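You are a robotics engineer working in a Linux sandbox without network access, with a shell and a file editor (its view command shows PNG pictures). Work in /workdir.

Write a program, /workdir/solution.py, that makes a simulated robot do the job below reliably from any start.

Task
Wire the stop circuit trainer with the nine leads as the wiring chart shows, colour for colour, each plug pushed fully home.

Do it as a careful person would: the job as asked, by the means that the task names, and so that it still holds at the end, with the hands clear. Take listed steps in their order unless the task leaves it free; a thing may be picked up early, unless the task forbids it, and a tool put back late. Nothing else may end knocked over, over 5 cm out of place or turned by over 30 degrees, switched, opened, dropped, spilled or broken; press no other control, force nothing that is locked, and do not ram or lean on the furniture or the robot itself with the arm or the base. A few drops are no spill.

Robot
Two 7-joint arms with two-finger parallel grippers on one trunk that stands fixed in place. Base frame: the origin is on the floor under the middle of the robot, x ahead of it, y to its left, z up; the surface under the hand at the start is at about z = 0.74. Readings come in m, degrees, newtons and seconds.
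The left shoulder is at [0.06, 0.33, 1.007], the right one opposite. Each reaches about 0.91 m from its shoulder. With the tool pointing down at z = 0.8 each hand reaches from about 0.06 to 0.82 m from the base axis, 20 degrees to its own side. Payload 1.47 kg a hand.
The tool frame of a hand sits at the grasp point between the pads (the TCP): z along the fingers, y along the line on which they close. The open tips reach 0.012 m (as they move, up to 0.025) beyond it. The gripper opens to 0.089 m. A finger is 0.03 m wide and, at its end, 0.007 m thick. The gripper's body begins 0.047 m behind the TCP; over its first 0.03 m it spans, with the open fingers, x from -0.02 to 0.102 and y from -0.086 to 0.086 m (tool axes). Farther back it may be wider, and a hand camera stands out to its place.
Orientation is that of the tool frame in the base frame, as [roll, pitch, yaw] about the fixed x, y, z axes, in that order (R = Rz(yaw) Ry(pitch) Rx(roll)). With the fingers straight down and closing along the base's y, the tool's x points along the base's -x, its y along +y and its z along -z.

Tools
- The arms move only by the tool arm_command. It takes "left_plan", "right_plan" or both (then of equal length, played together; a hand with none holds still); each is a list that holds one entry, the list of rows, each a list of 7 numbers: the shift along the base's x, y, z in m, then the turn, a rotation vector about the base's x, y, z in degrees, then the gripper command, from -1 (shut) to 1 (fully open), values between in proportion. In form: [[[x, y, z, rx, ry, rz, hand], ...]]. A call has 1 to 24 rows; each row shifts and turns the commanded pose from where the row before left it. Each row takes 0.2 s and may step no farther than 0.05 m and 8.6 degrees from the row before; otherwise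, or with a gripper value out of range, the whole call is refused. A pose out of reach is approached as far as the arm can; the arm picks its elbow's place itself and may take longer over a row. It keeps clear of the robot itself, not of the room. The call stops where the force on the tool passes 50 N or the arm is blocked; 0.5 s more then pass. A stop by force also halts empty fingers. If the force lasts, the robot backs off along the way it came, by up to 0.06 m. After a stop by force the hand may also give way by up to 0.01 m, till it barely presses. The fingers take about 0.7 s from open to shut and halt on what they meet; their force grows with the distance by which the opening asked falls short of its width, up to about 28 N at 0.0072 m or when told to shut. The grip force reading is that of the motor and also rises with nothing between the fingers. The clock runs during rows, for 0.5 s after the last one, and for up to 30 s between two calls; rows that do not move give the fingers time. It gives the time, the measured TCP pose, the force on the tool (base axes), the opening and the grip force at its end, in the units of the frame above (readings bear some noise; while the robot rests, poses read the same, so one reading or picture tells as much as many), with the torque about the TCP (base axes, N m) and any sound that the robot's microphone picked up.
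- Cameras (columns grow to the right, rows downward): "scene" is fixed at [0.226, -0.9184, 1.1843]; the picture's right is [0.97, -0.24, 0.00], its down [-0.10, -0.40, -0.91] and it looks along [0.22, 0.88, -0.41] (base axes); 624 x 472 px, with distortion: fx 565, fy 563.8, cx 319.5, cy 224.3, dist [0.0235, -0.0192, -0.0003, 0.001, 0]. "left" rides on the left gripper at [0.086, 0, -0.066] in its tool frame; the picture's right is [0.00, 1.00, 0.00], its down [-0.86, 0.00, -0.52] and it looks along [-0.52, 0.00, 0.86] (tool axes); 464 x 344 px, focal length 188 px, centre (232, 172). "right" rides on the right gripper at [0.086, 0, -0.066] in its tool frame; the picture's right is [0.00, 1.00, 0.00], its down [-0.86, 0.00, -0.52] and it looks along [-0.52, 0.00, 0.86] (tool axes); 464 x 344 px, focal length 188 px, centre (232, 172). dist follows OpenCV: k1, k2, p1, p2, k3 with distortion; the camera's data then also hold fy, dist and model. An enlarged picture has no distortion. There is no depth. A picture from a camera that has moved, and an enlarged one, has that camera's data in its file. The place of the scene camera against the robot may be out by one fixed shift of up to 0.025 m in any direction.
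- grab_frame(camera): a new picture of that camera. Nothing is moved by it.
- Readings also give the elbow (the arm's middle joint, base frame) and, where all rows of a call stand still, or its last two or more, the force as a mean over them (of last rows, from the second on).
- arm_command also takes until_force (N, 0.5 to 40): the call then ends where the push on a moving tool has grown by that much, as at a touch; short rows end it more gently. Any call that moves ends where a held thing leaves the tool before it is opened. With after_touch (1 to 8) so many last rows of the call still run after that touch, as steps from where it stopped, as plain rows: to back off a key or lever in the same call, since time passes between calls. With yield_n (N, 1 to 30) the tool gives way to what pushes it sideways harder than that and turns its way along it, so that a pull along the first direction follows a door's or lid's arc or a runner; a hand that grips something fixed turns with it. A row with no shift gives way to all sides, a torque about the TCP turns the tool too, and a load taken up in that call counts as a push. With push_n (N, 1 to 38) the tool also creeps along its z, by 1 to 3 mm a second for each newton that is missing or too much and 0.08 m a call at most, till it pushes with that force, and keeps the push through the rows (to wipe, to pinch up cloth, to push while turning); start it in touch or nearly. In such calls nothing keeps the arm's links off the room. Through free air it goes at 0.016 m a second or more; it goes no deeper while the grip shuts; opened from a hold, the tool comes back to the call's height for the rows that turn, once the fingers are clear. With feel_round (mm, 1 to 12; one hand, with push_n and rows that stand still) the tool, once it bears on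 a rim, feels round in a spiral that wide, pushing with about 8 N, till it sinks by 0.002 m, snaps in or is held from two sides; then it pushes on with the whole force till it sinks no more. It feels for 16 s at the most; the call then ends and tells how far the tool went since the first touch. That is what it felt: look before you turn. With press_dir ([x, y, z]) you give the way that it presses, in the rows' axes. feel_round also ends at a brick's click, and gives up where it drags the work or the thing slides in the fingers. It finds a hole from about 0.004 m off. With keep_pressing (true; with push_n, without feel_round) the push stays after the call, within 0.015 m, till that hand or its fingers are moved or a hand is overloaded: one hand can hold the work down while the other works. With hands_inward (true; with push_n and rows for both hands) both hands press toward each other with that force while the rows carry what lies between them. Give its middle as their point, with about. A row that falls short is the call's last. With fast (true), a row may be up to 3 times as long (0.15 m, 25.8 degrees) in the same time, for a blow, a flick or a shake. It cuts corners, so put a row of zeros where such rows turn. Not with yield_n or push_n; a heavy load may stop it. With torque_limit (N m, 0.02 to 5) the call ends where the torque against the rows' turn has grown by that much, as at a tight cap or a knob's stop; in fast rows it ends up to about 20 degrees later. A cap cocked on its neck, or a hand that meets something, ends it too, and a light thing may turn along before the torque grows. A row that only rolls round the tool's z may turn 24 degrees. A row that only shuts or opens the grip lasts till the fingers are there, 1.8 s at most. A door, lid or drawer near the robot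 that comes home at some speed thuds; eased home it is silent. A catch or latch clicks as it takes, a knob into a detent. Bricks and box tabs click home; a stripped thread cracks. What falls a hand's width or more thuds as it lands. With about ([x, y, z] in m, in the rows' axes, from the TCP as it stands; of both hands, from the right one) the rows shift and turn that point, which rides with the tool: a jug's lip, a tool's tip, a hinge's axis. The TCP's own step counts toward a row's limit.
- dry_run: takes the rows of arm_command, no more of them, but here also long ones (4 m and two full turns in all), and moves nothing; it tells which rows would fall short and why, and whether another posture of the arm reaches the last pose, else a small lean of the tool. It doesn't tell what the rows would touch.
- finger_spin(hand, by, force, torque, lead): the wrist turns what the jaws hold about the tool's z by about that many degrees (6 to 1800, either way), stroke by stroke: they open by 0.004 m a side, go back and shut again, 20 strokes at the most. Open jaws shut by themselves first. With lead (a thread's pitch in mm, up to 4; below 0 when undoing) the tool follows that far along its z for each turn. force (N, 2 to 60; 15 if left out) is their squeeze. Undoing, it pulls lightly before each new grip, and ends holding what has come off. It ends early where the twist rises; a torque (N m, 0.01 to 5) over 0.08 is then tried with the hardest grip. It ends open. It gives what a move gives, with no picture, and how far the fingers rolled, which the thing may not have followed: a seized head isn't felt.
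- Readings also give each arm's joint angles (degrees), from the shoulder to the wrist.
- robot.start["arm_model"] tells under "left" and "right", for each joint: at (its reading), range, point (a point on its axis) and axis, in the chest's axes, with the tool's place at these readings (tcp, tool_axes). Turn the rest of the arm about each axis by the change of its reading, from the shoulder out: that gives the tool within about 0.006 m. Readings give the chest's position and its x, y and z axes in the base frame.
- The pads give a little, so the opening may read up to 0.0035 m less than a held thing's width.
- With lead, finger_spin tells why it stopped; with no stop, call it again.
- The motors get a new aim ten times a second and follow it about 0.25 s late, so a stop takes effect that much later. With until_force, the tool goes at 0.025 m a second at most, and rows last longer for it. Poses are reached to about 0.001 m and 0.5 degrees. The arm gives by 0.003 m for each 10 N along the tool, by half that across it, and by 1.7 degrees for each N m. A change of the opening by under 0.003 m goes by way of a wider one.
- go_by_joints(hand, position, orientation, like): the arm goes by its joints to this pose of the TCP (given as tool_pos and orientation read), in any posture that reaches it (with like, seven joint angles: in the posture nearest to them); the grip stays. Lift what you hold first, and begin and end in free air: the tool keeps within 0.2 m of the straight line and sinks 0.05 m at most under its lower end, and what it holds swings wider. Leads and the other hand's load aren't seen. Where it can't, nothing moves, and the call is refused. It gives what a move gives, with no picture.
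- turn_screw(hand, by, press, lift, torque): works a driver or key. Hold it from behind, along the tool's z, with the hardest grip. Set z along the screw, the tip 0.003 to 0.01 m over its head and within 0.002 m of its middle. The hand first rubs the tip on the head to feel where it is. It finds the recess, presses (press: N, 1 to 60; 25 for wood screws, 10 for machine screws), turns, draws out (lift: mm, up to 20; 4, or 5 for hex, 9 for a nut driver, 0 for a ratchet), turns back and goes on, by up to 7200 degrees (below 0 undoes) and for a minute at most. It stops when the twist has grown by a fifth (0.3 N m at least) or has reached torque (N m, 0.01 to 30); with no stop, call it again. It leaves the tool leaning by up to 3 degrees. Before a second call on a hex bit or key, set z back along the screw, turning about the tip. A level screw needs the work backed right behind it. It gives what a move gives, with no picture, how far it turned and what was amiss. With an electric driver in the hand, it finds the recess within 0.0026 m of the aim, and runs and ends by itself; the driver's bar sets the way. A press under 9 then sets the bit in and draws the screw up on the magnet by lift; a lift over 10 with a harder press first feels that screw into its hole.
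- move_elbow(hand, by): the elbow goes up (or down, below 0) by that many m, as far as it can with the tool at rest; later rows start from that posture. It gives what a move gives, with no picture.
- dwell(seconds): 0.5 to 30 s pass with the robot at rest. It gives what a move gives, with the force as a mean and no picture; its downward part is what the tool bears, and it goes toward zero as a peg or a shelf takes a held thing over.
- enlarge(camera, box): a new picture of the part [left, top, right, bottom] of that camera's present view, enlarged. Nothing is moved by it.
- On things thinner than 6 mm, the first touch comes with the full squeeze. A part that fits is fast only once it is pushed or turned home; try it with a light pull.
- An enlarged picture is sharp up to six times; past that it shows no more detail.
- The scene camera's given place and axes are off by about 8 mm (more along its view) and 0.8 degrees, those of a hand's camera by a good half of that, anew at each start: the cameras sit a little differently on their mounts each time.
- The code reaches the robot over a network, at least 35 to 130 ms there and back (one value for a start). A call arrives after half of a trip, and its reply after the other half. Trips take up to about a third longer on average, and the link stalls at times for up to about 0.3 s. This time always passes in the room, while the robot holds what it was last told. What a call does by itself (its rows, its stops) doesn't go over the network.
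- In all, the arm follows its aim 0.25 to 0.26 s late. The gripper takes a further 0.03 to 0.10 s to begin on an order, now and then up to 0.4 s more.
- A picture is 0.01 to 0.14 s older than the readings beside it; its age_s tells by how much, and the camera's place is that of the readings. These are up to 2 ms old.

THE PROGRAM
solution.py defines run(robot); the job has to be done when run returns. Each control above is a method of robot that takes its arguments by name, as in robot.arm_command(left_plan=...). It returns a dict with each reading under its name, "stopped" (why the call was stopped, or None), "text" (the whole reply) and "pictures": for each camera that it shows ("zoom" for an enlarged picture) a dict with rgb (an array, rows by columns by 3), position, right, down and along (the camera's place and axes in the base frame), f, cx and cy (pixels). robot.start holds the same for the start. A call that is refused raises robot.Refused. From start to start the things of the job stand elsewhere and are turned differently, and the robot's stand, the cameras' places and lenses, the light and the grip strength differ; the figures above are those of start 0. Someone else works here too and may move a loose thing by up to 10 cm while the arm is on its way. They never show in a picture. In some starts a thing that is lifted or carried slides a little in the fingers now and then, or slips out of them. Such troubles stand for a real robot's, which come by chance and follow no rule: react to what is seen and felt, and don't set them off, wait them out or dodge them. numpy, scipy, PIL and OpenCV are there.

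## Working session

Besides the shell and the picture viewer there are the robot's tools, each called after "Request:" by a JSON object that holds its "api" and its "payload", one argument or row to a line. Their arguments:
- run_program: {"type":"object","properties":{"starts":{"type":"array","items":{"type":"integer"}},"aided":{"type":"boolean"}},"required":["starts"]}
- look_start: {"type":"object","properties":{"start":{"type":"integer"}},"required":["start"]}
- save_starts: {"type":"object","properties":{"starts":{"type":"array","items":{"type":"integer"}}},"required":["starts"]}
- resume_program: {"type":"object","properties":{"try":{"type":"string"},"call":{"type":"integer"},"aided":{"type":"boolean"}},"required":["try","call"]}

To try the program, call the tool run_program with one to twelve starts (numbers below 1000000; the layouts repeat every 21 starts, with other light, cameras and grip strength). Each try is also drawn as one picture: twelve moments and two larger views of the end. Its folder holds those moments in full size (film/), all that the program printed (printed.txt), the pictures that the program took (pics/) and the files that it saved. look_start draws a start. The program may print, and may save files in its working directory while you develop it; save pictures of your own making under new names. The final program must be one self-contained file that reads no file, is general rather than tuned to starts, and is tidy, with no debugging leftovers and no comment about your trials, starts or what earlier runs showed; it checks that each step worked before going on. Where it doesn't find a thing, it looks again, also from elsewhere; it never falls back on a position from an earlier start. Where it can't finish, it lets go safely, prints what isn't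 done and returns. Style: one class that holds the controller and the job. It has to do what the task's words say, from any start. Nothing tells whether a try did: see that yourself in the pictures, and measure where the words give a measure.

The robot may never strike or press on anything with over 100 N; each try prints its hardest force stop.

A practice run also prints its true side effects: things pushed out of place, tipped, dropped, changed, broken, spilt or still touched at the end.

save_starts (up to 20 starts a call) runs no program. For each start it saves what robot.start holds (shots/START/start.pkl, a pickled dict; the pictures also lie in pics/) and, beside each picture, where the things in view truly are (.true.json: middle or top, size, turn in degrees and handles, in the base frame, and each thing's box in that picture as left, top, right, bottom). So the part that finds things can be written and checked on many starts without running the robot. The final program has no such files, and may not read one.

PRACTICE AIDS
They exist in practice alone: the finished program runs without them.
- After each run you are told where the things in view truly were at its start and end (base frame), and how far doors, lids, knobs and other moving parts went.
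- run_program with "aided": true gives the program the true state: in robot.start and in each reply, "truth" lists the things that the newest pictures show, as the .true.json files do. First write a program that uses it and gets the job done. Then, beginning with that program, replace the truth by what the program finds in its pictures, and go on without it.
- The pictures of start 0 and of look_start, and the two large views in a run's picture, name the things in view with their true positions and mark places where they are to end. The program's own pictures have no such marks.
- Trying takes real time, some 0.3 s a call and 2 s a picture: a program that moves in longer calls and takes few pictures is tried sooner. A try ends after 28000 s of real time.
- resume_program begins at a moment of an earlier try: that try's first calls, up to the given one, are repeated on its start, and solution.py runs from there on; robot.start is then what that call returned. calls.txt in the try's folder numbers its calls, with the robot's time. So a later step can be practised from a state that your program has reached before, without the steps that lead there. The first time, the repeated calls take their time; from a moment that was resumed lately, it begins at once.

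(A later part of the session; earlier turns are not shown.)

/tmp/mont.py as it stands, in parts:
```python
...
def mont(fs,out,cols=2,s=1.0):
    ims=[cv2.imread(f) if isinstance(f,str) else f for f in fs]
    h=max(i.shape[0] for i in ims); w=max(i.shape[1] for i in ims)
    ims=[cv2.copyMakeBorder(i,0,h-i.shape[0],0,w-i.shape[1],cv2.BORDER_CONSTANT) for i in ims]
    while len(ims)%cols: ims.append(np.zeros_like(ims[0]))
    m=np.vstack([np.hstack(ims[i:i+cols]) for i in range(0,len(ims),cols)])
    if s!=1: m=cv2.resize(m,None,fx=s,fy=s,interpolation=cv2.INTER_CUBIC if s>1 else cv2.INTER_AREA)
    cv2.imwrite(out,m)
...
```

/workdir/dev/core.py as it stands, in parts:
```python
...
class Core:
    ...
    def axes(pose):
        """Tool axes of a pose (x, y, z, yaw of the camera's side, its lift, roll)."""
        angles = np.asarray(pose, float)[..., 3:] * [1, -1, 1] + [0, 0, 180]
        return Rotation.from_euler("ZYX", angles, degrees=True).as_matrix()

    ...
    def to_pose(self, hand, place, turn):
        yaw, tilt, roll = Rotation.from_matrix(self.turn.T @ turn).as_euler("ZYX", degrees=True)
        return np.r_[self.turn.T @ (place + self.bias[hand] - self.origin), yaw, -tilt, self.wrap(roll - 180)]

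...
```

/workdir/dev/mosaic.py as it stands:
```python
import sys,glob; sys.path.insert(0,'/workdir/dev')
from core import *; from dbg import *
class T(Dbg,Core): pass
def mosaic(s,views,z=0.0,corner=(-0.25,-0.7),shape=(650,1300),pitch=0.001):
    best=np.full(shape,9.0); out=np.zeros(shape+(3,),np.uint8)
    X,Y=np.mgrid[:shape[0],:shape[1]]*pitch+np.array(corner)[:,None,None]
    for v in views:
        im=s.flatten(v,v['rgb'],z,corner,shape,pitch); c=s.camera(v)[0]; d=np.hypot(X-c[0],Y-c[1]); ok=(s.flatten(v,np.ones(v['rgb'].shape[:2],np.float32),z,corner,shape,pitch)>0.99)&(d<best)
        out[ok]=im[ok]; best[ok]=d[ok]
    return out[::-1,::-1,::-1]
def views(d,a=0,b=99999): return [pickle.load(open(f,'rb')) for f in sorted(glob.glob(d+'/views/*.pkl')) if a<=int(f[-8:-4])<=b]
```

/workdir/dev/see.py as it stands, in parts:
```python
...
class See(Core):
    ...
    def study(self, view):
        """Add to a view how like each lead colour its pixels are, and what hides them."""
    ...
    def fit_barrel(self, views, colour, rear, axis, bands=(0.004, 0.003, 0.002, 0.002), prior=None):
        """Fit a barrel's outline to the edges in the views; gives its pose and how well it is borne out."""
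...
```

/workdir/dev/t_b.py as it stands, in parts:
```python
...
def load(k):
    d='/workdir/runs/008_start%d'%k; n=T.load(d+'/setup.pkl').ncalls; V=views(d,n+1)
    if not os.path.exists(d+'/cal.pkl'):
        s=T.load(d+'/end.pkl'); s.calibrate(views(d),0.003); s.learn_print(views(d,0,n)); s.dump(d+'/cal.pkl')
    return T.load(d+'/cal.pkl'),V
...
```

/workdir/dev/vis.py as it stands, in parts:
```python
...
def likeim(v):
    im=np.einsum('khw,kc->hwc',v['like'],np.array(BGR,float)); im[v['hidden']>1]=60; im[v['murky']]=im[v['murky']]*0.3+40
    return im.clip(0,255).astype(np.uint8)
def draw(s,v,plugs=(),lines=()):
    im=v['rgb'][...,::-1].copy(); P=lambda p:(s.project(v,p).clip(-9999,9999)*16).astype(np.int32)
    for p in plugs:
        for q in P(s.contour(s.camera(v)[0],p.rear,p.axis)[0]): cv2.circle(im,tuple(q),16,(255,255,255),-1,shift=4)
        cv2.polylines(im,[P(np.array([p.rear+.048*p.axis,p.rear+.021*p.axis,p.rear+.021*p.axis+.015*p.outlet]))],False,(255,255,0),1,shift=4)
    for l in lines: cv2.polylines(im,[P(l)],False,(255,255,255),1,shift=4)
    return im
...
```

```bash
cd /workdir; cat dev/see.py
```

```text
from core import *
from scipy.spatial import cKDTree
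from types import SimpleNamespace as Record


class See(Core):
    COLOURS = ("yellow", "green", "blue", "red", "black")
    CHROMA = ((0.17, -1.3, 0.42), (-0.75, -0.6, 0.33), (-0.35, 0.62, 0.3), (1.15, -0.12, 0.33))
    PANEL = (-0.150, 0.050, -0.255, 0.165, 0.0347)
    RAIL = (0.099, 0.121, -0.365, 0.275, 0.022)
    TABS = (-0.080, -0.020, -0.276, 0.186, 0.005)
    STOP = (-0.067, -0.033, 0.118, 0.152, 0.052)
    LAMP = (-0.099, -0.073, -0.227, -0.201, 0.042)
    TABLE = (-0.185, 0.33, -0.64, 0.55)
    PROFILE = np.array([(0, 5.3), (0.7, 6), (28, 6), (30, 4.6)]) / 1000
    BARREL, LENGTH, OUTLET, LEAD = 0.030, 0.048, 0.021, 0.30
    TIPS = 0.0255
    CELL = 0.002

    # ------------------------------------------------------------ what a picture shows

    def floor(self, points, margin=0.0):
        """Height of the fixed surface under points."""
        height = np.zeros(np.shape(points)[:-1])
        for x0, x1, y0, y1, top in (self.TABS, self.RAIL, self.PANEL, self.LAMP, self.STOP):
            x, y = points[..., 0], points[..., 1]
            height = np.where((x > x0 - margin) & (x < x1 + margin) & (y > y0 - margin) & (y < y1 + margin), top, height)
        return height

    @staticmethod
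    def corners(x, y, z):
        return np.array(np.meshgrid(x, y, z)).reshape(3, -1).T

    def outline(self, view, points, grow=0):
        """The mask of the points' convex hull in the view."""
        mask = np.zeros(view["rgb"].shape[:2], np.uint8)
        hull = cv2.convexHull((self.project(view, points).clip(-2e4, 2e4) * 16).astype(np.int32))
        cv2.fillConvexPoly(mask, hull, 1, shift=4)
        return (cv2.dilate(mask, np.ones((2 * grow + 1,) * 2, np.uint8)) if grow else mask) > 0

    def backdrop(self, view):
        """For each pixel the point of the fixed scene that it looks at, and whether that is an upright side."""
        eye, axes = self.camera(view)
        rows, columns = view["rgb"].shape[:2]
        u, v = (np.arange(columns) + 0.5 - view["cx"]) / view["f"], (np.arange(rows) + 0.5 - view["cy"]) / view["f"]
        ray = (axes[0, :, None, None] * u + axes[1, :, None, None] * v[:, None] + axes[2, :, None, None]).astype(np.float32)
        inverse = 1 / np.where(np.abs(ray) < 1e-6, 1e-6, ray)
        x, y, z = eye.tolist()
        far, side = np.where(ray[2] < -0.05, -z * inverse[2], 9), np.zeros((rows, columns), bool)
        for x0, x1, y0, y1, top in (self.RAIL, self.PANEL):
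            a, b, c, d = (x0 - x) * inverse[0], (x1 - x) * inverse[0], (y0 - y) * inverse[1], (y1 - y) * inverse[1]
            wall, lid = np.maximum(np.minimum(a, b), np.minimum(c, d)), (top - z) * inverse[2]
            enter = np.maximum(wall, lid)
            hit = (enter < np.minimum(np.maximum(a, b), np.maximum(c, d))) & (enter < far) & (lid > 0)
            far, side = np.where(hit, enter, far), np.where(hit, wall > lid, side)
        return eye.astype(np.float32)[:, None, None] + far * ray, side

    def study(self, view):
        """Add to a view how like each lead colour its pixels are, and what hides them."""
        if "like" in view:
            return view
        rgb = cv2.GaussianBlur(view["rgb"].astype(np.float32), (0, 0), 0.5) + 4
        (x, y, z), side = self.backdrop(view)
        scale = view["f"] / self.camera(view)[0][2]
        spread = lambda mask, m: cv2.dilate(mask.astype(np.uint8), np.ones((2 * int(m * scale + 1) + 1,) * 2, np.uint8)) > 0
        face, rail = ~side & (z > 0.03), ~side & (z > 0.01) & (z < 0.03)
        hand, pose = np.zeros_like(side), self.to_pose(view["hand"], *view["tool"])
        gap, tips = view["width"] / 2 - 0.0005, self.tips(view["width"])
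        for sign in (1, -1):
            for thick, low, high in ((0.008, -0.016, tips + 0.0005), (0.015, -0.03, tips - 0.009), (0.045, -0.045, tips - 0.036)):
                box = self.corners((-0.0155, 0.0155), (sign * gap, sign * (gap + thick)), (low, high))
                hand |= self.outline(view, pose[:3] + box @ self.axes(pose).T, 2)
        hand |= self.outline(view, pose[:3] + self.corners((-0.02, 0.03), (-0.05, 0.05), (-0.047,)) @ self.axes(pose).T, 2)
        a, b = np.log(rgb[..., 0] / rgb[..., 1]), np.log(rgb[..., 2] / rgb[..., 1])
        along = np.array([(a * p + b * q) / (p * p + q * q) for p, q, _ in self.CHROMA])
        nearest = np.argmax(along * np.hypot(*np.array(self.CHROMA, np.float32).T[:2])[:, None, None], 0)
        along[0] -= 0.13 * spread(face & (y > 0.052), 0.001)
        like = [np.clip(0.5 + (along[k] - least) / 0.2, 0, 1) * (nearest == k) for k, (*_, least) in enumerate(self.CHROMA)]
        grey, tinted = rgb.max(2), np.max(like, 0)
        table = (z < 0.001) & (x > self.TABLE[0]) & (x < 0.29) & (y > self.TABLE[2]) & (y < self.TABLE[3])
        plain = ~hand & (tinted < 0.1)
        murky = spread(side | ((x > self.TABS[0]) & (x < self.TABS[1]) & (y > self.TABS[2] - 0.002) & (y < self.TABS[3] + 0.002) & table), 0.0012)
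        murky |= spread(~(table | face | rail), 0.001)
        murky |= rail & (np.hypot(x - 0.11, (y + 0.045) % 0.034 - 0.017) < 0.0045)
        murky |= face & (cv2.remap(self.print, (y - self.PANEL[2]) * 2000, (x - self.PANEL[0]) * 2000, cv2.INTER_NEAREST) > 0)
        floors = [m & plain & ~murky for m in (table, rail, face)]
        levels = [(m.sum() * weight, np.percentile(grey[m], 80) / k) for m, k, weight in zip(floors, (1, 0.7, 1.35), (1, 0.1, 3)) if m.any()]
        grey = grey / (max(levels)[1] if levels else 150)
        warmth = cv2.GaussianBlur(a - b, (0, 0), 0.8)
        cold, warm = ((np.median(warmth[m]) - warmth) / 0.16 * k if m.any() else 0 * warmth for m, k in zip(floors, (1, -1)))
        groove = 1 - grey / cv2.morphologyEx(grey, cv2.MORPH_CLOSE, np.ones((2 * int(0.003 * scale + 1) + 1,) * 2, np.uint8))
        dark = np.select([face, rail], [0.5 + (0.75 - grey) * 2, 0.5 * warm.clip(0, 1) + 2 * (0.55 - grey) + 0.5 * groove],
                         0.8 * cold.clip(-0.3, 1.2) + 1.2 * (0.45 - grey) + 0.8 * groove)
        like.append(np.clip(2 * dark - 0.5, 0, 1) * (1 - cv2.dilate(tinted, np.ones((3, 3), np.uint8))))
        metal = np.where(table & ~murky, cold.clip(0, 1), np.nan)
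        hidden = np.where(hand | (x > 0.315) & spread(plain & (warmth < np.median(warmth[table] if table.any() else 0) - 0.08), 0.012), 9, z)
        for k, (x0, x1, y0, y1, top) in ((3, self.STOP), (1, self.LAMP)):
            rim = self.heading(np.arange(0, 360, 30)) * (x1 - x0) / 2 + [(x0 + x1) / 2, (y0 + y1) / 2, 0]
            mask = self.outline(view, np.vstack([rim + [0, 0, top], rim + [0, 0, self.FACE]]))
            hidden[spread(mask, 0.001) & spread((like[k] > 0.1) | (like[4] > 0.1), 0.0005)] = 9
        view.update(like=np.array(like, np.float32), hidden=hidden.astype(np.float32), murky=murky, face=face,
                    grey=grey, metal=metal.astype(np.float32), scale=scale, eye=self.camera(view)[0], lens=self.matrix(view))
        return view

    def learn_print(self, views):
        """Map the dark print on the panel, which is not to be taken for the black lead."""
        self.print, layers = np.zeros((400, 840), np.uint8), []
        for view in (self.study(dict(v)) for v in views):
            shown = np.where((view["hidden"] < 1) & (view["like"][:4].max(0) < 0.3), view["grey"], np.nan)
            layer = self.flatten(view, shown.astype(np.float32), self.FACE, self.PANEL[::2], self.print.shape, 0.0005)
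            layers.append(np.where(layer > 0, layer, np.nan))
        grey = np.nanmedian(layers + [np.ones(self.print.shape)], 0)
        self.print = cv2.dilate((grey < 0.92).astype(np.uint8), cv2.getStructuringElement(cv2.MORPH_ELLIPSE, (5, 5)))

    def tips(self, width):
        """How far the finger tips reach beyond the TCP."""
        return float(np.interp(width, (0.025, 0.04, 0.06, 0.089), (self.TIPS, 0.0245, 0.0215, 0.0128)))

    def read(self, view, image, points, outside=0.0):
        """Values of an image of the view at points of the room."""
        p = points.reshape(-1, 3) @ view["lens"][:, :3].T + view["lens"][:, 3]
        u = np.pad((p[:, :2] / np.maximum(p[:, 2:], 1e-3)).astype(np.float32), ((0, -len(p) % 64), (0, 0)))
        values = cv2.remap(image, u.reshape(-1, 64, 2), None, cv2.INTER_LINEAR, borderValue=outside)
        return values.ravel()[:len(p)].reshape(points.shape[:-1])

    def evidence(self, view, colour, points):
        """How like the colour the view is at points, and whether it can tell."""
        key = "blind", colour
        if key not in view:
            blind = np.delete(view["like"][:4], [colour] * (colour < 4), 0).max(0)
            view[key] = np.maximum(blind, view["murky"] if colour == 4 else view["like"][4] * ~view["murky"])
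        sure = (self.read(view, view["hidden"], points, 9.0) < points[..., 2] + 0.002) & (self.read(view, view[key], points) < 0.5)
        return self.read(view, view["like"][colour], points), sure

    # ------------------------------------------------------------ the leads in space

    def carve(self, views, low, high, top=0.11):
        """Count for each cell of a box the views that show each colour there, and those that show none."""
        low = np.r_[np.maximum(low[:2], (-0.22, -0.65)), 0.0015]
        shape = (np.r_[np.minimum(high[:2], (0.37, 0.55)), top] - low) / self.CELL
        votes = np.zeros(np.ceil(shape[[2, 0, 1]]).astype(int), np.int32)
        for view in map(self.study, views):
            grow = np.ones((2 * int(0.0006 * view["scale"] + 0.6) + 1,) * 2, np.uint8)
            hits = np.array([cv2.dilate((like > 0.5).astype(np.uint8), grow) for like in view["like"]], np.int32)
            hits[4] &= ~view["murky"]
            coloured = hits[:4].any(0)
            code = (hits << 4 * np.arange(5, dtype=np.int32)[:, None, None]).sum(0, np.int32)
            code += (~coloured & (hits[4] == 0)) * np.int32(1 << 20)
            code += (~coloured & (hits[4] == 0) & ~view["murky"]) * np.int32(1 << 24)
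            rays = np.linalg.solve(view["lens"][:, :3], self.corners((0, 464), (0, 344), (1,)).T).T
            for k, plane in enumerate(votes):
                z = low[2] + k * self.CELL
                seen = (view["eye"] + rays * ((z - view["eye"][2]) / np.minimum(rays[:, 2:], -0.1)) - low)[:, :2] / self.CELL
                (i0, j0), (i1, j1) = seen.min(0).clip(0, plane.shape).astype(int), seen.max(0).clip(0, plane.shape).astype(int)
                if i1 > i0 and j1 > j0:
                    if z < 0.06:
                        shown = code * (view["hidden"] < z + 0.0005)
                    level = [[0, self.CELL, low[0] + i0 * self.CELL], [self.CELL, 0, low[1] + j0 * self.CELL], [0, 0, z], [0, 0, 1]]
                    plane[i0:i1, j0:j1] += cv2.warpPerspective(shown, view["lens"] @ level, (j1 - j0, i1 - i0),
                                                               flags=cv2.INTER_NEAREST | cv2.WARP_INVERSE_MAP)
        scene = Record(views=views, low=low, votes=votes, points=[], plugs=[])
        cells = np.argwhere((votes & 0xEEEEE) > 0)
        points = low + cells[:, [1, 2, 0]] * self.CELL
        for colour in range(5):
            hits, misses = self.tally(votes[tuple(cells.T)], colour)
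            there = (hits >= 2 + 4 * misses) & (points[:, 2] > self.floor(points, -0.001))
            if colour == 4:
                there &= (hits >= 3) & (points[:, 2] > self.floor(points) + 0.0012)
            scene.points.append(points[there])
        return scene

    @staticmethod
    def tally(votes, colour):
        return (votes >> 4 * colour) & 15, (votes >> (24 if colour == 4 else 20)) & 15

    def poll(self, scene, colour, points):
        """The views for and against the colour at points."""
        cells = np.round((points - scene.low) / self.CELL).astype(int)[..., [2, 0, 1]]
        inside = ((cells >= 0) & (cells < scene.votes.shape)).all(-1)
        votes = scene.votes[tuple(np.moveaxis(cells * inside[..., None], -1, 0))]
        return self.tally(votes * inside, colour)

    def across(self, axis):
        """Two directions square to the axis and to each other, the first one level."""
        first = self.unit(np.cross(axis + [1e-6, 0, 0], [0, 0, 1]))
        return first, np.cross(first, axis)

    def contour(self, eye, rear, axis):
        """Points and normals of a barrel's outline as seen from eye."""
        side = self.unit(np.cross(axis, rear - eye))
        sides = np.repeat([side, -side], 8, 0)
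        points = [rear + np.tile(np.linspace(0.002, 0.027, 8), 2)[:, None] * axis + 0.006 * sides]
        normals = [sides]
        for end, angles in ((0, -np.radians([25, 50, 70, 90, 110, 130, 155])), (self.BARREL, np.radians([20, 40, 60, 120, 140, 160]))):
            normal = np.outer(np.cos(angles), side) + np.outer(np.sin(angles), np.cross(self.unit(rear + end * axis - eye), side))
            radial = normal - np.outer(normal @ axis, axis)
            s, r = self.PROFILE[np.argmax(np.c_[normal @ axis, np.linalg.norm(radial, axis=1)] @ self.PROFILE.T, 1)].T
            points.append(rear + s[:, None] * axis + r[:, None] * self.unit(radial))
            normals.append(normal)
        return np.vstack(points), np.vstack(normals)

    def fit_barrel(self, views, colour, rear, axis, bands=(0.004, 0.003, 0.002, 0.002), prior=None):
        """Fit a barrel's outline to the edges in the views; gives its pose and how well it is borne out."""
        first, prior = np.r_[rear + 0.015 * axis, axis], np.diag([0.05] * 3 + [0.001] * 3) if prior is None else prior
        for band in bands:
            rows, offsets, tested, centre = [np.zeros((0, 6))], [[]], 0, rear + 0.015 * axis
            for view in views:
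                points, normals = self.contour(view["eye"], rear, axis)
                like, sure = self.evidence(view, colour, points[:, None] + normals[:, None] * np.linspace(-band, band, 13)[:, None])
                sure = sure[:, 3:].all(1)
                like = np.maximum.accumulate(like[:, ::-1], 1)[:, ::-1]
                good = sure & (like[:, 0] > 0.7) & (like[:, -1] < 0.35)
                tested += sure.sum()
                offsets.append((np.trapezoid(like, dx=band / 6) - band)[good])
                rows.append(np.c_[normals, normals * ((points - centre) @ axis)[:, None]][good])
            rows, offsets, step = np.vstack(rows), np.concatenate(offsets), np.zeros(6)
            if len(offsets) < 6:
                return rear, axis, 0.0, 0
            hold = np.vstack([prior, np.r_[0, 0, 0, axis]])
            pull = np.r_[prior @ (first - np.r_[centre, axis]), 0]
            for _ in range(3):
                weight = 1 / np.sqrt(1 + ((offsets - rows @ step) / (0.2 * band)) ** 2)
                step = np.linalg.lstsq(np.vstack([rows * weight[:, None], hold]), np.r_[offsets * weight, pull], rcond=None)[0]
            axis = self.unit(axis + step[3:])
            rear = centre + step[:3] - 0.015 * axis
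        borne = (np.abs(offsets - rows @ step) < 0.0009).sum()
        return rear, axis, borne / max(tested, 1), borne

    def support(self, views, colour, points):
        """Mean likeness to the colour at points, over the views that can tell."""
        like, sure = np.moveaxis(np.array([self.evidence(v, colour, points) for v in views]), 1, 0)
        return ((like * sure).sum(0) + 0.1) / (sure.sum(0) + 0.3)

    def complete_plug(self, views, colour, rear, axis):
        """Tell a barrel's pin end by its outlet and its pin."""
        options = []
        for rear, axis in ((rear, axis), (rear + self.BARREL * axis, -axis)):
            first, second = self.across(axis)
            angles = np.radians(np.arange(0, 360, 10))[:, None]
            ways = np.cos(angles) * first + np.sin(angles) * second
            r, s = np.mgrid[0.008:0.0141:0.002, -0.0018:0.002:0.0018].reshape(2, -1)[..., None]
            points = rear + (self.OUTLET + s) * axis + r * ways[:, None]
            outlet = (self.support(views, colour, points) * (points[..., 2] > self.floor(points) - 0.001)).mean(1)
            beside = self.support(views, colour, rear + (self.OUTLET + 3 * s[::3]) * axis + r[::3] * ways[:, None])
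            beside += self.support(views, colour, rear + (self.OUTLET - 3 * s[::3]) * axis + r[::3] * ways[:, None])
            outlet -= 0.2 * beside.mean(1)
            marks = []
            for view in views:
                side = self.unit(np.cross(axis, rear - view["eye"]))
                points = rear + np.linspace(0.035, 0.045, 6)[:, None, None] * axis + np.linspace(-0.0035, 0.0035, 11)[:, None] * side
                like, sure = self.evidence(view, colour, points)
                grey = np.log(self.read(view, view["grey"], points, 1.0))
                ridge = np.abs(grey - np.linspace(grey[:, 0], grey[:, -1], 11).T)[:, 2:-2].mean(1).clip(0, 0.25)
                metal = self.read(view, view["metal"], points)
                metal = 0.25 * (metal[:, 4:7].mean(1) - metal[:, [0, -1]].min(1)).clip(0, 1)
                marks += list(np.where(np.isnan(metal), ridge, (ridge + 2 * metal) / 3)[(sure & (like < 0.5) | (colour == 4) & sure).all(1)])
            pin = (sum(marks) + 0.2) / (len(marks) + 2)
            tip = rear + self.LENGTH * axis
            score = outlet.max() + 2.5 * pin - (tip[2] < self.floor(tip, -0.002) - 0.002 and axis[2] > -0.93)
            near = np.exp((outlet - outlet.max()) / 0.04) * (ways @ ways[outlet.argmax()] > 0.7)
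            options.append(Record(colour=colour, rear=rear, axis=axis, outlet=self.unit(near @ ways), score=score, stub=outlet.max(), pin=pin))
        worse, plug = sorted(options, key=lambda p: p.score)
        plug.margin, plug.centre = plug.score - worse.score, plug.rear + 0.015 * plug.axis
        return plug

    def showing(self, views, point):
        return [v for v in views if self.read(v, v["hidden"], point[None], 9.0)[0] < point[2] + 0.008]

    def find_plugs(self, scene, colours=range(5)):
        """Find the barrels among the carved cells and fit a plug to each."""
        k = np.arange(90) + 0.5
        axes = self.heading(k * 137.508) * np.sqrt(1 - (k / 90) ** 2)[:, None] + np.outer(k / 90, [0, 0, 1])
        axes = np.vstack([self.heading(np.arange(0, 180, 12.0)), axes[10:], [0, 0, 1]])
        first, second = self.across(axes)
        s, a, b = np.array([(s, a, b) for s in (-0.012, -0.006, 0, 0.006, 0.012)
                            for a, b in ((0.004, 0), (-0.004, 0), (0, 0.004), (0, -0.004))]).T[..., None]
        body = s * axes[:, None] + a * first[:, None] + b * second[:, None]
        for colour in colours:
            points = scene.points[colour]
            points = points[points[:, 2] > self.floor(points) + 0.003]
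            points = points[np.round((points - scene.low) / self.CELL).sum(1) % 2 == 0]

            def filled(p):
                hits, misses = self.poll(scene, colour, p)
                return np.where(hits >= 1 + 4 * misses, np.minimum(0.5 + 0.25 * hits, 1), 0.4 * (misses == 0))

            points = points[filled(points[:, None] + 0.0037 * np.vstack([np.eye(3), -np.eye(3)])).mean(1) > 0.8][:3000]
            if not len(points):
                continue
            fill = np.concatenate([filled(points[i:i + 200, None, None] + body).mean(2) for i in range(0, len(points), 200)])
            score, best = fill.max(1), fill.argmax(1)
            score = score + 0.02 * (np.abs(points[:, 2] - self.floor(points) - 0.006) < 0.002) * (best < 15)
            for _ in range(30):
                k = score.argmax()
                if score[k] < 0.78:
                    break
                views, axis = self.showing(scene.views, points[k]), axes[best[k]]
                rear, axis, quality, borne = self.fit_barrel(views, colour, points[k] - 0.015 * axis, axis)
                score[np.linalg.norm(points - points[k], axis=1) < 0.0055] = 0
                centre = rear + 0.015 * axis
                rivals = [p for p in scene.plugs if p.colour == colour and self.apart(centre, p.rear, p.axis, self.BARREL) < 0.009]
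                if quality < 0.42 or borne < 18 or centre[2] < self.floor(centre, -0.003) + 0.002 or any(p.quality > quality for p in rivals):
                    continue
                plug = self.complete_plug(views, colour, rear, axis)
                plug.quality, plug.borne = quality, borne
                scene.plugs = [p for p in scene.plugs if not any(p is r for r in rivals)] + [plug]
                if quality > 0.6:
                    score[self.apart(points, plug.rear, plug.axis, self.BARREL) < 0.009] = 0
        return scene.plugs

    @staticmethod
    def apart(points, start, axis, length):
        """Distance of points from a straight piece."""
        offset = points - start
        return np.linalg.norm(offset - np.clip(offset @ axis, 0, length)[..., None] * axis, axis=-1)
```

```bash
cd /workdir; cat dev/dbg.py dev/vis.py dev/t_b.py dev/show.py solution.py
```

```text
import pickle, time, numpy as np, os
np.set_printoptions(precision=4,suppress=True,linewidth=220)
class Dbg:
    """mixin: log to log.txt, keep views"""
    def note(self,*w):
        with open('log.txt','a') as f: print('[%4d %6.1f %5.0f]'%(getattr(self,'ncalls',0),self.reading.get('time_s',0),time.process_time()),*w,file=f)
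    def extra(self):
        return [l[:200] for l in self.reading['text'].split('\n') if not l.startswith(('left_','right_','chest','time','stops so')) and 'allow a turn' not in l]
    def command(self,hand,rows,**o):
        ok=super().command(hand,rows,**o); self.ncalls=getattr(self,'ncalls',0)+1
        e=self.extra()
        if e or getattr(self,'verbose',0): self.note('  cmd',hand,len(rows),o or '',self.pose(hand).round(4),'w',self.width(hand),'F',self.force(hand).round(1),np.degrees(self.joints(hand)).round(0) if getattr(self,'verbose',0)>1 else '',e or '')
        return ok
    def jump(self,hand,pose,q=None):
        ok=super().jump(hand,pose,q); self.ncalls=getattr(self,'ncalls',0)+1
        e=self.extra()
        if e or getattr(self,'verbose',0): self.note('  jump',hand,ok,self.pose(hand).round(3),np.degrees(self.joints(hand)).round(0),e or '')
        return ok
    def picture(self,hand,box):
        v=super().picture(hand,box); self.ncalls=getattr(self,'ncalls',0)+1; v['call']=self.ncalls
        os.makedirs('views',exist_ok=True); pickle.dump({k:x for k,x in v.items() if k!='rgb'}|{'rgb':v['rgb']},open('views/%04d.pkl'%self.ncalls,'wb'))
        return v
    def dump(self,name=None):
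        d={k:v for k,v in self.__dict__.items() if k not in('robot',)}
        d['reading']={k:v for k,v in self.reading.items() if k!='pictures'}
        pickle.dump(d,open(name or 'state_%04d.pkl'%self.ncalls,'wb'))
    @classmethod
    def load(cls,path,robot=None):
        s=cls.__new__(cls); s.__dict__.update(pickle.load(open(path,'rb'))); s.robot=robot
        if robot is not None and 'left_tool_pos' in robot.start: s.reading=robot.start
        return s
    def side(self,p,span=0.12):
        c=self.scene_cam; w=self.turn@np.array(p[:3])+self.origin-np.array(c['position'])
        z=w@c['along']; u=c['cx']+c['f']*(w@c['right'])/z; v=c['cy']+c['f']*(w@c['down'])/z; h=max(c['f']*span/z/2,52)
        u=np.clip(u,h,624-h); v=np.clip(v,h*.756,472-h*.756)
        im=self.robot.enlarge(camera='scene',box=[int(u-h),int(v-h*.756),int(u+h),int(v+h*.756)])['pictures']['zoom']
        self.ncalls+=1; os.makedirs('views',exist_ok=True)
        import cv2
        pickle.dump(dict(rgb=cv2.resize(im['rgb'],(464,344)),call=self.ncalls,hand='scene'),open('views/%04d.pkl'%self.ncalls,'wb'))
    scene_cam={k:(np.array(v) if isinstance(v,list) else v) for k,v in __import__('json').load(open('/workdir/start0/pics/000_scene.json')).items()}
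import sys,glob,json,time; sys.path.insert(0,'/workdir/dev')
from see import *; from dbg import *; from mont import mont
from mosaic import mosaic, views
BGR=[(0,220,255),(0,200,0),(255,80,0),(0,0,255),(255,0,255)]
def likeim(v):
    im=np.einsum('khw,kc->hwc',v['like'],np.array(BGR,float)); im[v['hidden']>1]=60; im[v['murky']]=im[v['murky']]*0.3+40
    return im.clip(0,255).astype(np.uint8)
def draw(s,v,plugs=(),lines=()):
    im=v['rgb'][...,::-1].copy(); P=lambda p:(s.project(v,p).clip(-9999,9999)*16).astype(np.int32)
    for p in plugs:
        for q in P(s.contour(s.camera(v)[0],p.rear,p.axis)[0]): cv2.circle(im,tuple(q),16,(255,255,255),-1,shift=4)
        cv2.polylines(im,[P(np.array([p.rear+.048*p.axis,p.rear+.021*p.axis,p.rear+.021*p.axis+.015*p.outlet]))],False,(255,255,0),1,shift=4)
    for l in lines: cv2.polylines(im,[P(l)],False,(255,255,255),1,shift=4)
    return im
def top(s,scene,lines=(),px=0.001,lo=(-0.2,-0.62),hi=(0.36,0.52)):
    sh=np.ceil((np.array(hi)-lo)/px).astype(int); im=np.full((*sh,3),40,np.uint8)
    P=lambda p:np.round((np.array(hi)-np.asarray(p)[...,:2])/px).astype(np.int32)[...,::-1]
    for b in (s.PANEL,s.RAIL): cv2.rectangle(im,tuple(P([b[0],b[2]])),tuple(P([b[1],b[3]])),(80,80,80),-1)
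    for q in s.sockets.values(): cv2.circle(im,tuple(P(q)),int(0.008/px),(20,20,20),-1)
    pts=np.vstack([np.c_[p,np.full(len(p),k)] for k,p in enumerate(scene.points)]); pts=pts[np.argsort(pts[:,2])]
    u=P(pts); ok=(u>=0).all(1)&(u[:,0]<sh[1]-4)&(u[:,1]<sh[0]-4); col=np.array(BGR)[pts[:,3].astype(int)]*np.clip(0.45+pts[:,2:3]*9,0,1)
    n=int(round(s.CELL/px))
    for i in range(n):
        for j in range(n): im[u[ok,1]+i,u[ok,0]+j]=col[ok]
    for p in scene.plugs:
        cv2.polylines(im,[P([p.rear+.048*p.axis,p.rear,p.rear+.021*p.axis,p.rear+.021*p.axis+.015*p.outlet])],False,(255,255,255),1); cv2.circle(im,tuple(P(p.rear)),3,(255,255,255))
        cv2.putText(im,'%d'%(p.quality*100),tuple(P(p.centre)+[8,-8]),0,0.35,(255,255,255))
    for l in lines: cv2.polylines(im,[np.ascontiguousarray(P(l))],False,(255,255,255),1)
    return im
from vis import *
class T(Dbg,See):
    def note(s,*a): pass
def truth(s,k):
    T_={}
    for f in glob.glob('/workdir/shots/%d/pics/*.true.json'%k):
        j=json.load(open(f)); j=j if isinstance(j,list) else j.get('things',j)
        for t in j:
            if 'plug' in t['name']: T_[(t['name'],tuple(t['centre']))]=t
    return [(s.COLOURS.index(n.split()[0]),s.turn.T@(np.array(m)-s.origin),t) for (n,m),t in T_.items()]
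def load(k):
    d='/workdir/runs/008_start%d'%k; n=T.load(d+'/setup.pkl').ncalls; V=views(d,n+1)
    if not os.path.exists(d+'/cal.pkl'):
        s=T.load(d+'/end.pkl'); s.calibrate(views(d),0.003); s.learn_print(views(d,0,n)); s.dump(d+'/cal.pkl')
    return T.load(d+'/cal.pkl'),V
if __name__=='__main__':
  ims=[]
  for k in map(int,sys.argv[1:]):
    s,V=load(k)
    t=time.time(); [s.study(v) for v in V]; t1=time.time(); sc=s.carve(V,np.array([-1,-1]),np.array([1,1])); t2=time.time(); s.find_plugs(sc); t3=time.time()
    out=[]
    for c,m,tt in truth(s,k):
        e=[(np.linalg.norm(p.rear+0.024*p.axis+0.0045*p.outlet-m),i) for i,p in enumerate(sc.plugs) if p.colour==c]
        out.append('%s%.0f'%('ygbrk'[c],min(e)[0]*1000 if e else 999))
    print(k,'t %.1f %.1f %.1f'%(t1-t,t2-t1,t3-t2),[sum(p.colour==c for p in sc.plugs) for c in range(5)],' '.join(out),'| q',' '.join('%s%.0f/%.0f'%('ygbrk'[p.colour],p.quality*100,p.margin*100) for p in sc.plugs if p.quality<0.75 or p.margin<0.25))
    ims.append(top(s,sc,lo=(-0.2,-0.58),hi=(0.33,0.48)))
  mont(ims[:2],'/workdir/pics/a.png',1)
import sys; sys.path.insert(0,'/workdir/dev')
from mosaic import *; from mont import mont
d=sys.argv[1] if sys.argv[1]!='-' else sorted(glob.glob('/workdir/runs/*'))[-1]
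a,b=(int(sys.argv[2]),int(sys.argv[3])) if len(sys.argv)>3 else (0,99999)
cols=int(sys.argv[4]) if len(sys.argv)>4 else 4; sc=float(sys.argv[5]) if len(sys.argv)>5 else 0.7
ims=[]
for v in views(d,a,b):
    im=v['rgb'][...,::-1].copy(); cv2.putText(im,str(v['call']),(4,22),0,0.8,(255,0,255),2); ims.append(im)
mont(ims,'/workdir/pics/a.png',cols,sc)
import sys; sys.path.insert(0,'/workdir/dev')
from core import *; from dbg import *
class T(Dbg,Core): pass
def run(robot):
    s=T.load('/workdir/runs/013_start1/end.pkl',robot); s.verbose=1
    h='right'; B=(170,160,294,252)
    S=s.sockets['N']
    P=np.r_[S+[0,0,0.030+0.0255+0.008],0,0,0]
    s.move(h,P+[0,0,0.01,0,0,0],opening=0.0,rest=3)
    s.move(h,P-[0,0,0.012,0,0,0],until_force=2,step=0.001); s.note('touch',s.pose(h)[2]-S[2]-0.0255)
    for f in (8,14,18,22,26,30,36):
        s.move(h,rest=8,push_n=f); s.note(f,s.pose(h)[2]-S[2]-0.0255,s.force(h),s.extra())
        if f in (14,22,30,36): s.side(S+[0,0,0.02])
    s.move(h,P+[0,0,0.003,0,0,0],rest=1)
    s.move(h,P-[0,0,0.012,0,0,0],until_force=2,step=0.001); s.note('touch',s.pose(h)[2]-S[2]-0.0255)
    s.move(h,P+[0,0,0.03,0,0,0],opening=0.03,rest=2); s.picture(h,B); s.side(S+[0,0,0.02])
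    s.dump('end.pkl'); s.note(s.reading['text'])
```

View /workdir/start0/pics/000_scene.png

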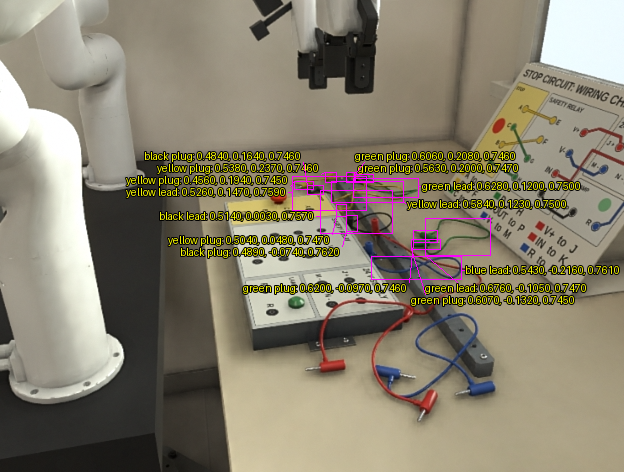

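```bash
cd /workdir/dev; cat mosaic.py mont.py; ls ../runs ../shots ../runs/008_start1 ../runs/008_start1/views; time python t_b.py 1 4
```

```text
import sys,glob; sys.path.insert(0,'/workdir/dev')
from core import *; from dbg import *
class T(Dbg,Core): pass
def mosaic(s,views,z=0.0,corner=(-0.25,-0.7),shape=(650,1300),pitch=0.001):
    best=np.full(shape,9.0); out=np.zeros(shape+(3,),np.uint8)
    X,Y=np.mgrid[:shape[0],:shape[1]]*pitch+np.array(corner)[:,None,None]
    for v in views:
        im=s.flatten(v,v['rgb'],z,corner,shape,pitch); c=s.camera(v)[0]; d=np.hypot(X-c[0],Y-c[1]); ok=(s.flatten(v,np.ones(v['rgb'].shape[:2],np.float32),z,corner,shape,pitch)>0.99)&(d<best)
        out[ok]=im[ok]; best[ok]=d[ok]
    return out[::-1,::-1,::-1]
def views(d,a=0,b=99999): return [pickle.load(open(f,'rb')) for f in sorted(glob.glob(d+'/views/*.pkl')) if a<=int(f[-8:-4])<=b]
import sys,cv2,numpy as np
def mont(fs,out,cols=2,s=1.0):
    ims=[cv2.imread(f) if isinstance(f,str) else f for f in fs]
    h=max(i.shape[0] for i in ims); w=max(i.shape[1] for i in ims)
    ims=[cv2.copyMakeBorder(i,0,h-i.shape[0],0,w-i.shape[1],cv2.BORDER_CONSTANT) for i in ims]
    while len(ims)%cols: ims.append(np.zeros_like(ims[0]))
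    m=np.vstack([np.hstack(ims[i:i+cols]) for i in range(0,len(ims),cols)])
    if s!=1: m=cv2.resize(m,None,fx=s,fy=s,interpolation=cv2.INTER_CUBIC if s>1 else cv2.INTER_AREA)
    cv2.imwrite(out,m)
if __name__=='__main__':
    mont(sys.argv[4:],sys.argv[1],int(sys.argv[2]),float(sys.argv[3]))
../runs:
004_start0
005_start0
006_start0
006_start21
006_start42
007_start0
007_start10
007_start13
008_start1
008_start11
008_start14
008_start15
008_start2
008_start3
008_start4
008_start5
008_start6
008_start7
008_start8
008_start9
009_start1
010_start1
011_start1
012_start1
013_start1
014_start1

../runs/008_start1:
cal.pkl
calls.txt
end.pkl
film.png
log.txt
printed.txt
setup.pkl
solution.py
views

../runs/008_start1/views:
0004.pkl
0006.pkl
0008.pkl
0010.pkl
0012.pkl
0014.pkl
0017.pkl
0019.pkl
0021.pkl
0023.pkl
0025.pkl
0027.pkl
0029.pkl
0031.pkl
0033.pkl
0035.pkl
0037.pkl
0039.pkl
0041.pkl
0043.pkl
0046.pkl
0048.pkl
0050.pkl
0052.pkl
0054.pkl
0056.pkl
0058.pkl
0060.pkl

../shots:
0
1
10
11
12
13
14
15
16
17
18
19
2
20
3
4
5
6
7
8
9
1 t 0.9 1.1 5.2 [4, 6, 4, 4, 2] y3 y5 y4 y1 g2 g0 g2 g1 k2 k223 | q y67/55 y50/52 g73/63 g61/99 g43/1 b49/41 b56/55 r66/18 r59/53 r48/49 k67/40 k59/141
4 t 1.6 1.0 4.5 [5, 5, 5, 5, 2] y1 y3 y0 y2 g1 g2 g2 g1 k3 k75 | q y72/36 y44/14 g63/43 g47/3 g57/40 b66/44 b71/54 b72/73 r61/135 r52/13 k51/134 k49/124
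real	0m15.065s
user	0m12.898s
sys	0m2.355s
```

View /workdir/pics/a.png

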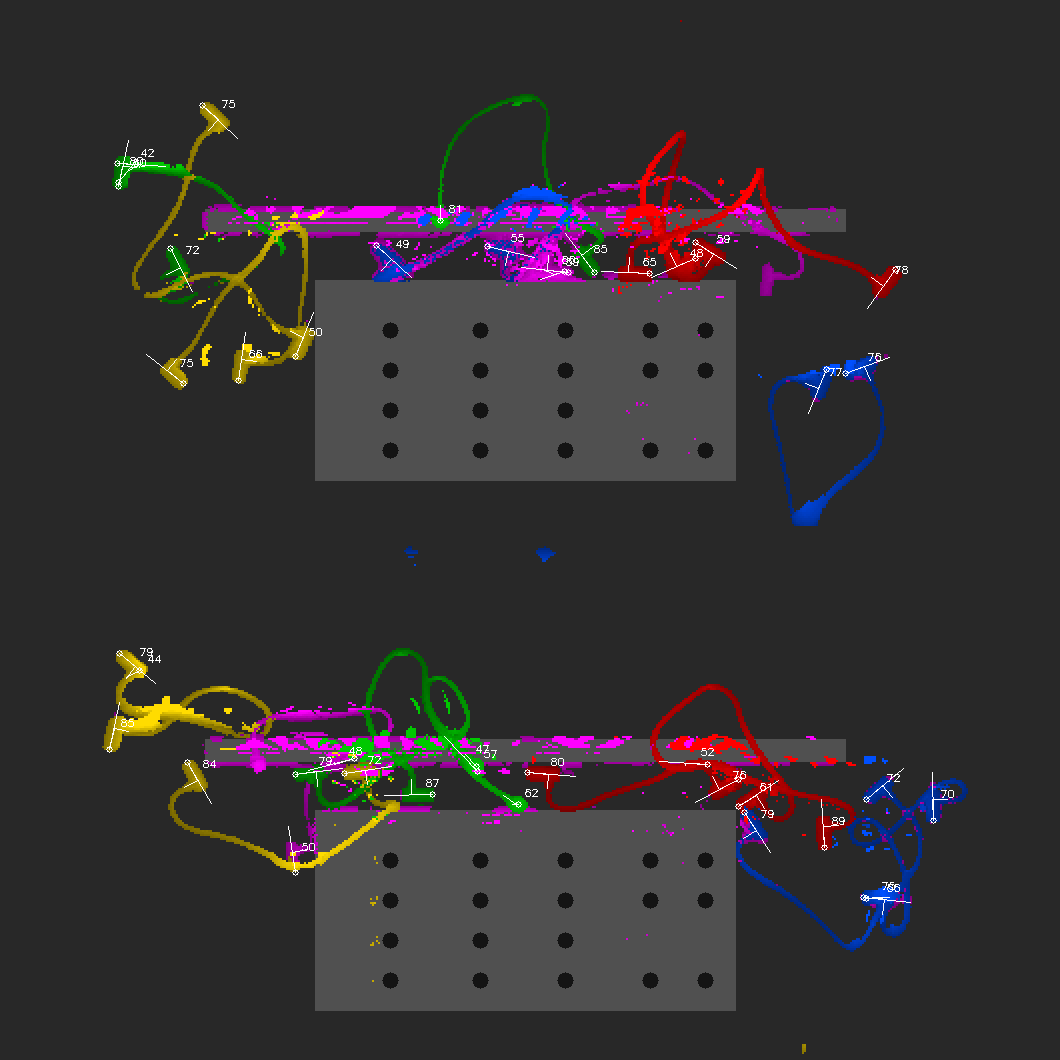

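```bash
cd /workdir/dev; cat ../runs/008_start1/solution.py; ls ../runs/011_start1/views ../runs/013_start1/views; python show.py /workdir/runs/011_start1 0 999 4 0.7
```

```text
import sys; sys.path.insert(0,'/workdir/dev')
from core import *; from dbg import *
class T(Dbg,Core): pass
def run(robot):
    s=T(robot); s.note('T0',time.time())
    ok=s.set_up(); s.note('setup',ok); s.dump('setup.pkl')
    for hand,ys in (('right',(-0.5,-0.38,-0.26,-0.14)),('left',(-0.02,0.1,0.22,0.34))):
        s.park(s.other(hand))
        for k,y in enumerate(ys):
            for x in ((0.0,0.19) if k%2==0 else (0.19,0.0)):
                eye=np.array([x,y,0.33])
                if s.reach(hand,s.eye_pose(eye,0,13 if x<0.1 else 11)): s.picture(hand,(80,0,384,225))
                else: s.note('unreachable',hand,eye)
    s.dump('end.pkl'); s.note('T1',time.time())
../runs/011_start1/views:
0031.pkl
0032.pkl
0035.pkl
0036.pkl
0038.pkl
0040.pkl
0042.pkl
0044.pkl
0046.pkl
0048.pkl
0050.pkl
0053.pkl

../runs/013_start1/views:
0058.pkl
0059.pkl
0062.pkl
0063.pkl
0067.pkl
0068.pkl
0071.pkl
0072.pkl
0075.pkl
0076.pkl
0079.pkl
0080.pkl
```

View /workdir/pics/a.png

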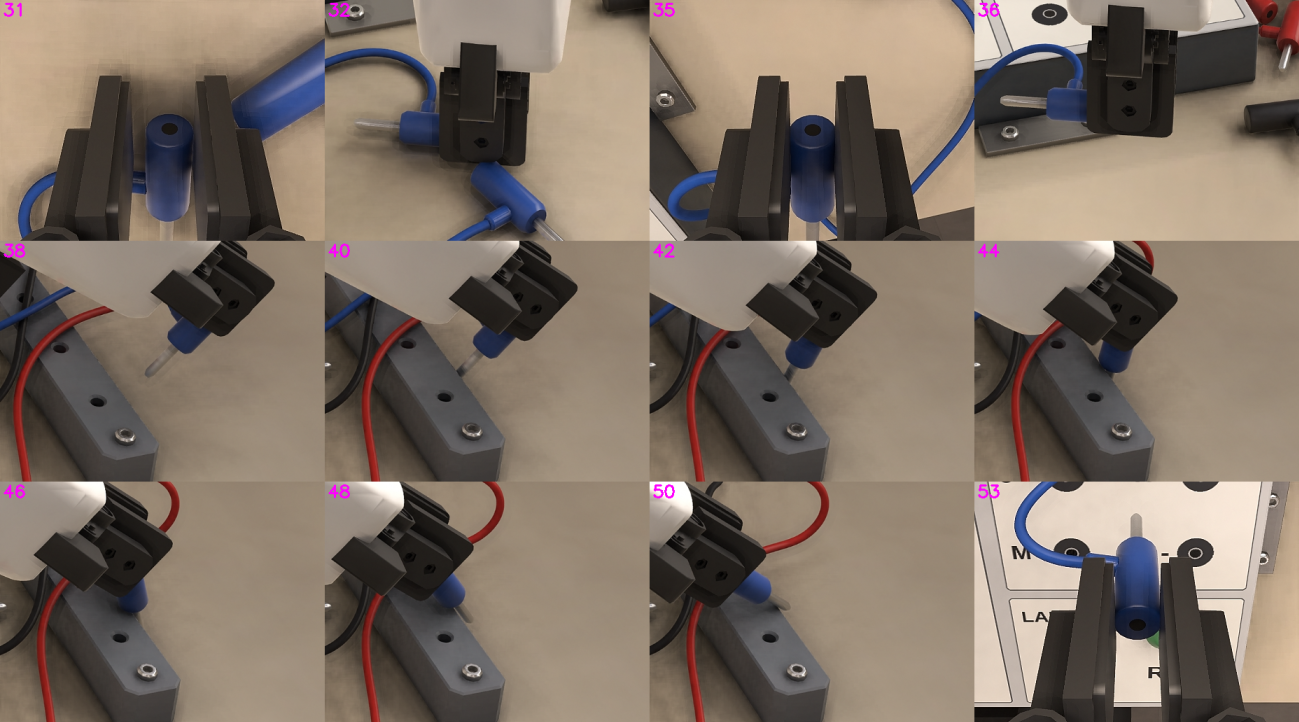

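```bash
cd /workdir/dev; cat ../runs/013_start1/solution.py; cat ../runs/013_start1/log.txt | cut -c1-200 | head -40
cat > t_d.py <<'E'
from vis import *
from t_b import load
s,V=load(1)
v=pickle.load(open('/workdir/runs/011_start1/views/0053.pkl','rb')); s.study(v)
P=s.to_pose(v['hand'],*v['tool']); R=s.axes(P); print(P,v['width'])
ims=[likeim(v)]
for x,z,th in ((0,21,0),(-5,15,0),(-3,20,8),(2,22,-8)):
    a=np.array([np.sin(np.radians(th)),0,np.cos(np.radians(th))])
    r,ax,q,n=s.fit_barrel([v],2,P[:3]+R@np.array([x,0,z])/1000,R@a,bands=(0.005,0.004,0.003,0.002,0.002,0.0015,0.0015),prior=np.diag([0.01]*3+[0.0003]*3))
    print((r-P[:3])@R*1000,ax@R,(r+0.048*ax-P[:3])@R*1000,q,n)
ims.append(draw(s,v,[Record(rear=r,axis=ax,outlet=R[:,1])]))
mont(ims,'/workdir/pics/a.png',2,1.5)
E
python t_d.py
```

```text
import sys; sys.path.insert(0,'/workdir/dev')
from core import *; from dbg import *
class T(Dbg,Core): pass
def run(robot):
    s=T.load('/workdir/runs/011_start1/end.pkl',robot); s.verbose=1
    h='right'; B=(170,160,294,252)
    tip=np.array([-0.0012,0.0004,0.067])
    def at(p,yaw=0,tilt=0):
        q=np.array([0,0,0,yaw,tilt,0.]); q[:3]=np.array(p)-s.axes(q)@tip; return q
    S=s.sockets['N']
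    s.move(h,at(S+[0.02,0,0.006]),rest=2)
    s.move(h,at(S+[0.02,0,-0.004]),until_force=2,step=0.001); P=s.pose(h); s.note('touch',P[2]-S[2]); tip[2]=P[2]-S[2]
    s.move(h,[at(S+[0.02,0,0.004]),at(S+[0,0,0.004])],rest=2,step=0.01)
    s.move(h,at(S+[0,0,0.001]),rest=2); s.picture(h,B); s.side(S+[0,0,0.02])
    for z in (-0.002,-0.005,-0.008,-0.011,-0.014,-0.017,-0.019,-0.021,-0.023):
        ok=s.move(h,at(S+[0,0,z]),step=0.001,rest=3); s.note(z,(s.pose(h)-at(S))[:3],s.force(h),s.reading[h+'_ft_torque'])
        if z in(-0.005,-0.014,-0.019,-0.023): s.picture(h,B); s.side(S+[0,0,0.02])
        if s.force(h)[2]>20: break
    s.move(h,opening=0.02); s.move(h,at(S+[0,0,0.02])); s.picture(h,B); s.side(S+[0,0,0.02])
    s.dump('end.pkl')
[  54   73.4     1]   cmd right 4  [-0.0208 -0.2233  0.1064 -0.0238 -0.     -0.2   ] w 0.012 F [ 0.1 -0.7  0.4]  
[  55   75.2     1]   cmd right 11 {'until_force': 2} [-0.0198 -0.2248  0.1038 -0.1238 -0.     -0.2   ] w 0.012 F [-0.4  0.  -0.2]  ["stopped in row 6 (right hand): the force on the tool changed by as
[  55   75.2     1] touch 0.06907451951882099
[  56   76.8     1]   cmd right 5  [-0.0388 -0.2246  0.1089 -0.1238  0.1     0.2   ] w 0.012 F [ 0.4 -0.1 -0.8]  
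[  57   77.9     1]   cmd right 3  [-0.0388 -0.2245  0.1059 -0.1238  0.1     0.2   ] w 0.012 F [ 0.1  0.4 -0.2]  
[  60   80.0     1]   cmd right 7  [-0.0385 -0.2242  0.1027 -0.1238  0.2     0.1   ] w 0.012 F [ 0.2 -1.7  1.8]  
[  60   80.0     1] -0.002 [ 0.0003  0.0004 -0.0011] [ 0.1904 -1.7011  1.8   ] [-0.06, -0.03, -0.02]
[  61   81.8     1]   cmd right 6  [-0.039  -0.2251  0.0991 -0.1238  0.2     0.    ] w 0.012 F [-0.5 -1.1  1.1]  
[  61   81.8     1] -0.005 [-0.0002 -0.0005 -0.0047] [-0.5062 -1.0972  1.1   ] [-0.11, -0.03, 0.0]
[  64   83.7     1]   cmd right 6  [-0.0382 -0.2248  0.0979 -0.0238  0.1     0.1   ] w 0.012 F [-1.1 -0.8  2.2]  
[  64   83.7     1] -0.008 [ 0.0006 -0.0002 -0.0059] [-1.1045 -0.7938  2.2   ] [-0.08, 0.04, 0.01]
[  65   85.5     1]   cmd right 6  [-0.0381 -0.2249  0.0945 -0.0238  0.1     0.2   ] w 0.012 F [-0.8 -0.3  2.4]  
[  65   85.5     1] -0.011 [ 0.0007 -0.0003 -0.0093] [-0.8017 -0.2955  2.4   ] [-0.07, 0.09, 0.01]
[  66   87.2     1]   cmd right 6  [-0.0381 -0.2249  0.0927 -0.0238  0.1     0.2   ] w 0.012 F [-1.3 -1.3  4.3]  
[  66   87.2     1] -0.014 [ 0.0007 -0.0003 -0.0111] [-1.3073 -1.2926  4.3   ] [-0.04, 0.09, 0.0]
[  69   89.2     1]   cmd right 6  [-0.0371 -0.2249  0.0915 -0.0238  0.1     0.3   ] w 0.012 F [-1.6 -1.5  5.6]  
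[  69   89.2     1] -0.017 [ 0.0017 -0.0003 -0.0123] [-1.6085 -1.4909  5.6   ] [-0.06, 0.09, 0.04]
[  70   90.7     1]   cmd right 5  [-0.0369 -0.2247  0.091  -0.1238  0.2     0.2   ] w 0.012 F [-1.5 -0.9  8.8]  
[  70   90.7     1] -0.019 [ 0.0019 -0.0001 -0.0128] [-1.5051 -0.8915  8.8   ] [-0.1, 0.1, -0.01]
[  73   92.6     1]   cmd right 6  [-0.0358 -0.2243  0.0902 -0.0238  0.2     0.4   ] w 0.012 F [-4.1 -2.1 11.9]  
[  73   92.6     1] -0.021 [ 0.003   0.0003 -0.0136] [-4.1118 -2.0768 11.9   ] [-0.09, 0.13, 0.05]
[  74   94.2     1]   cmd right 5  [-0.036  -0.2244  0.0898 -0.1238  0.4     0.4   ] w 0.012 F [-1.3 -2.3 13.8]  
[  74   94.2     1] -0.023 [ 0.0028  0.0002 -0.014 ] [-1.313  -2.2926 13.8   ] [-0.11, 0.09, 0.02]
[  77   96.2     1]   cmd right 1  [-0.0367 -0.2247  0.0897 -0.1238  0.4     0.4   ] w 0.02 F [-0.1 -1.   0.4]  
[  78   97.1     1]   cmd right 1  [-0.0377 -0.2224  0.1245 -0.0238  0.2     0.3   ] w 0.02 F [-0.2  0.   0.6]  
[ 0.0081 -0.1995  0.1417  0.0937  0.2     0.    ] 0.0121
[  1.7026 -27.0722  32.9691] [-0.0926  0.9762  0.1962] [-2.7405 19.7845 42.3876] 0.0 0
[-5.  0. 15.] [0. 0. 1.] [-5. -0. 63.] 0.0 0
[-21.4157  -1.1156  38.8689] [0.215  0.0213 0.9764] [-11.0981  -0.0952  85.7358] 0.0 0
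[  4.5498 -17.5163  26.8836] [-0.3006  0.5634  0.7695] [-9.8795  9.5272 63.822 ] 0.0 0
```

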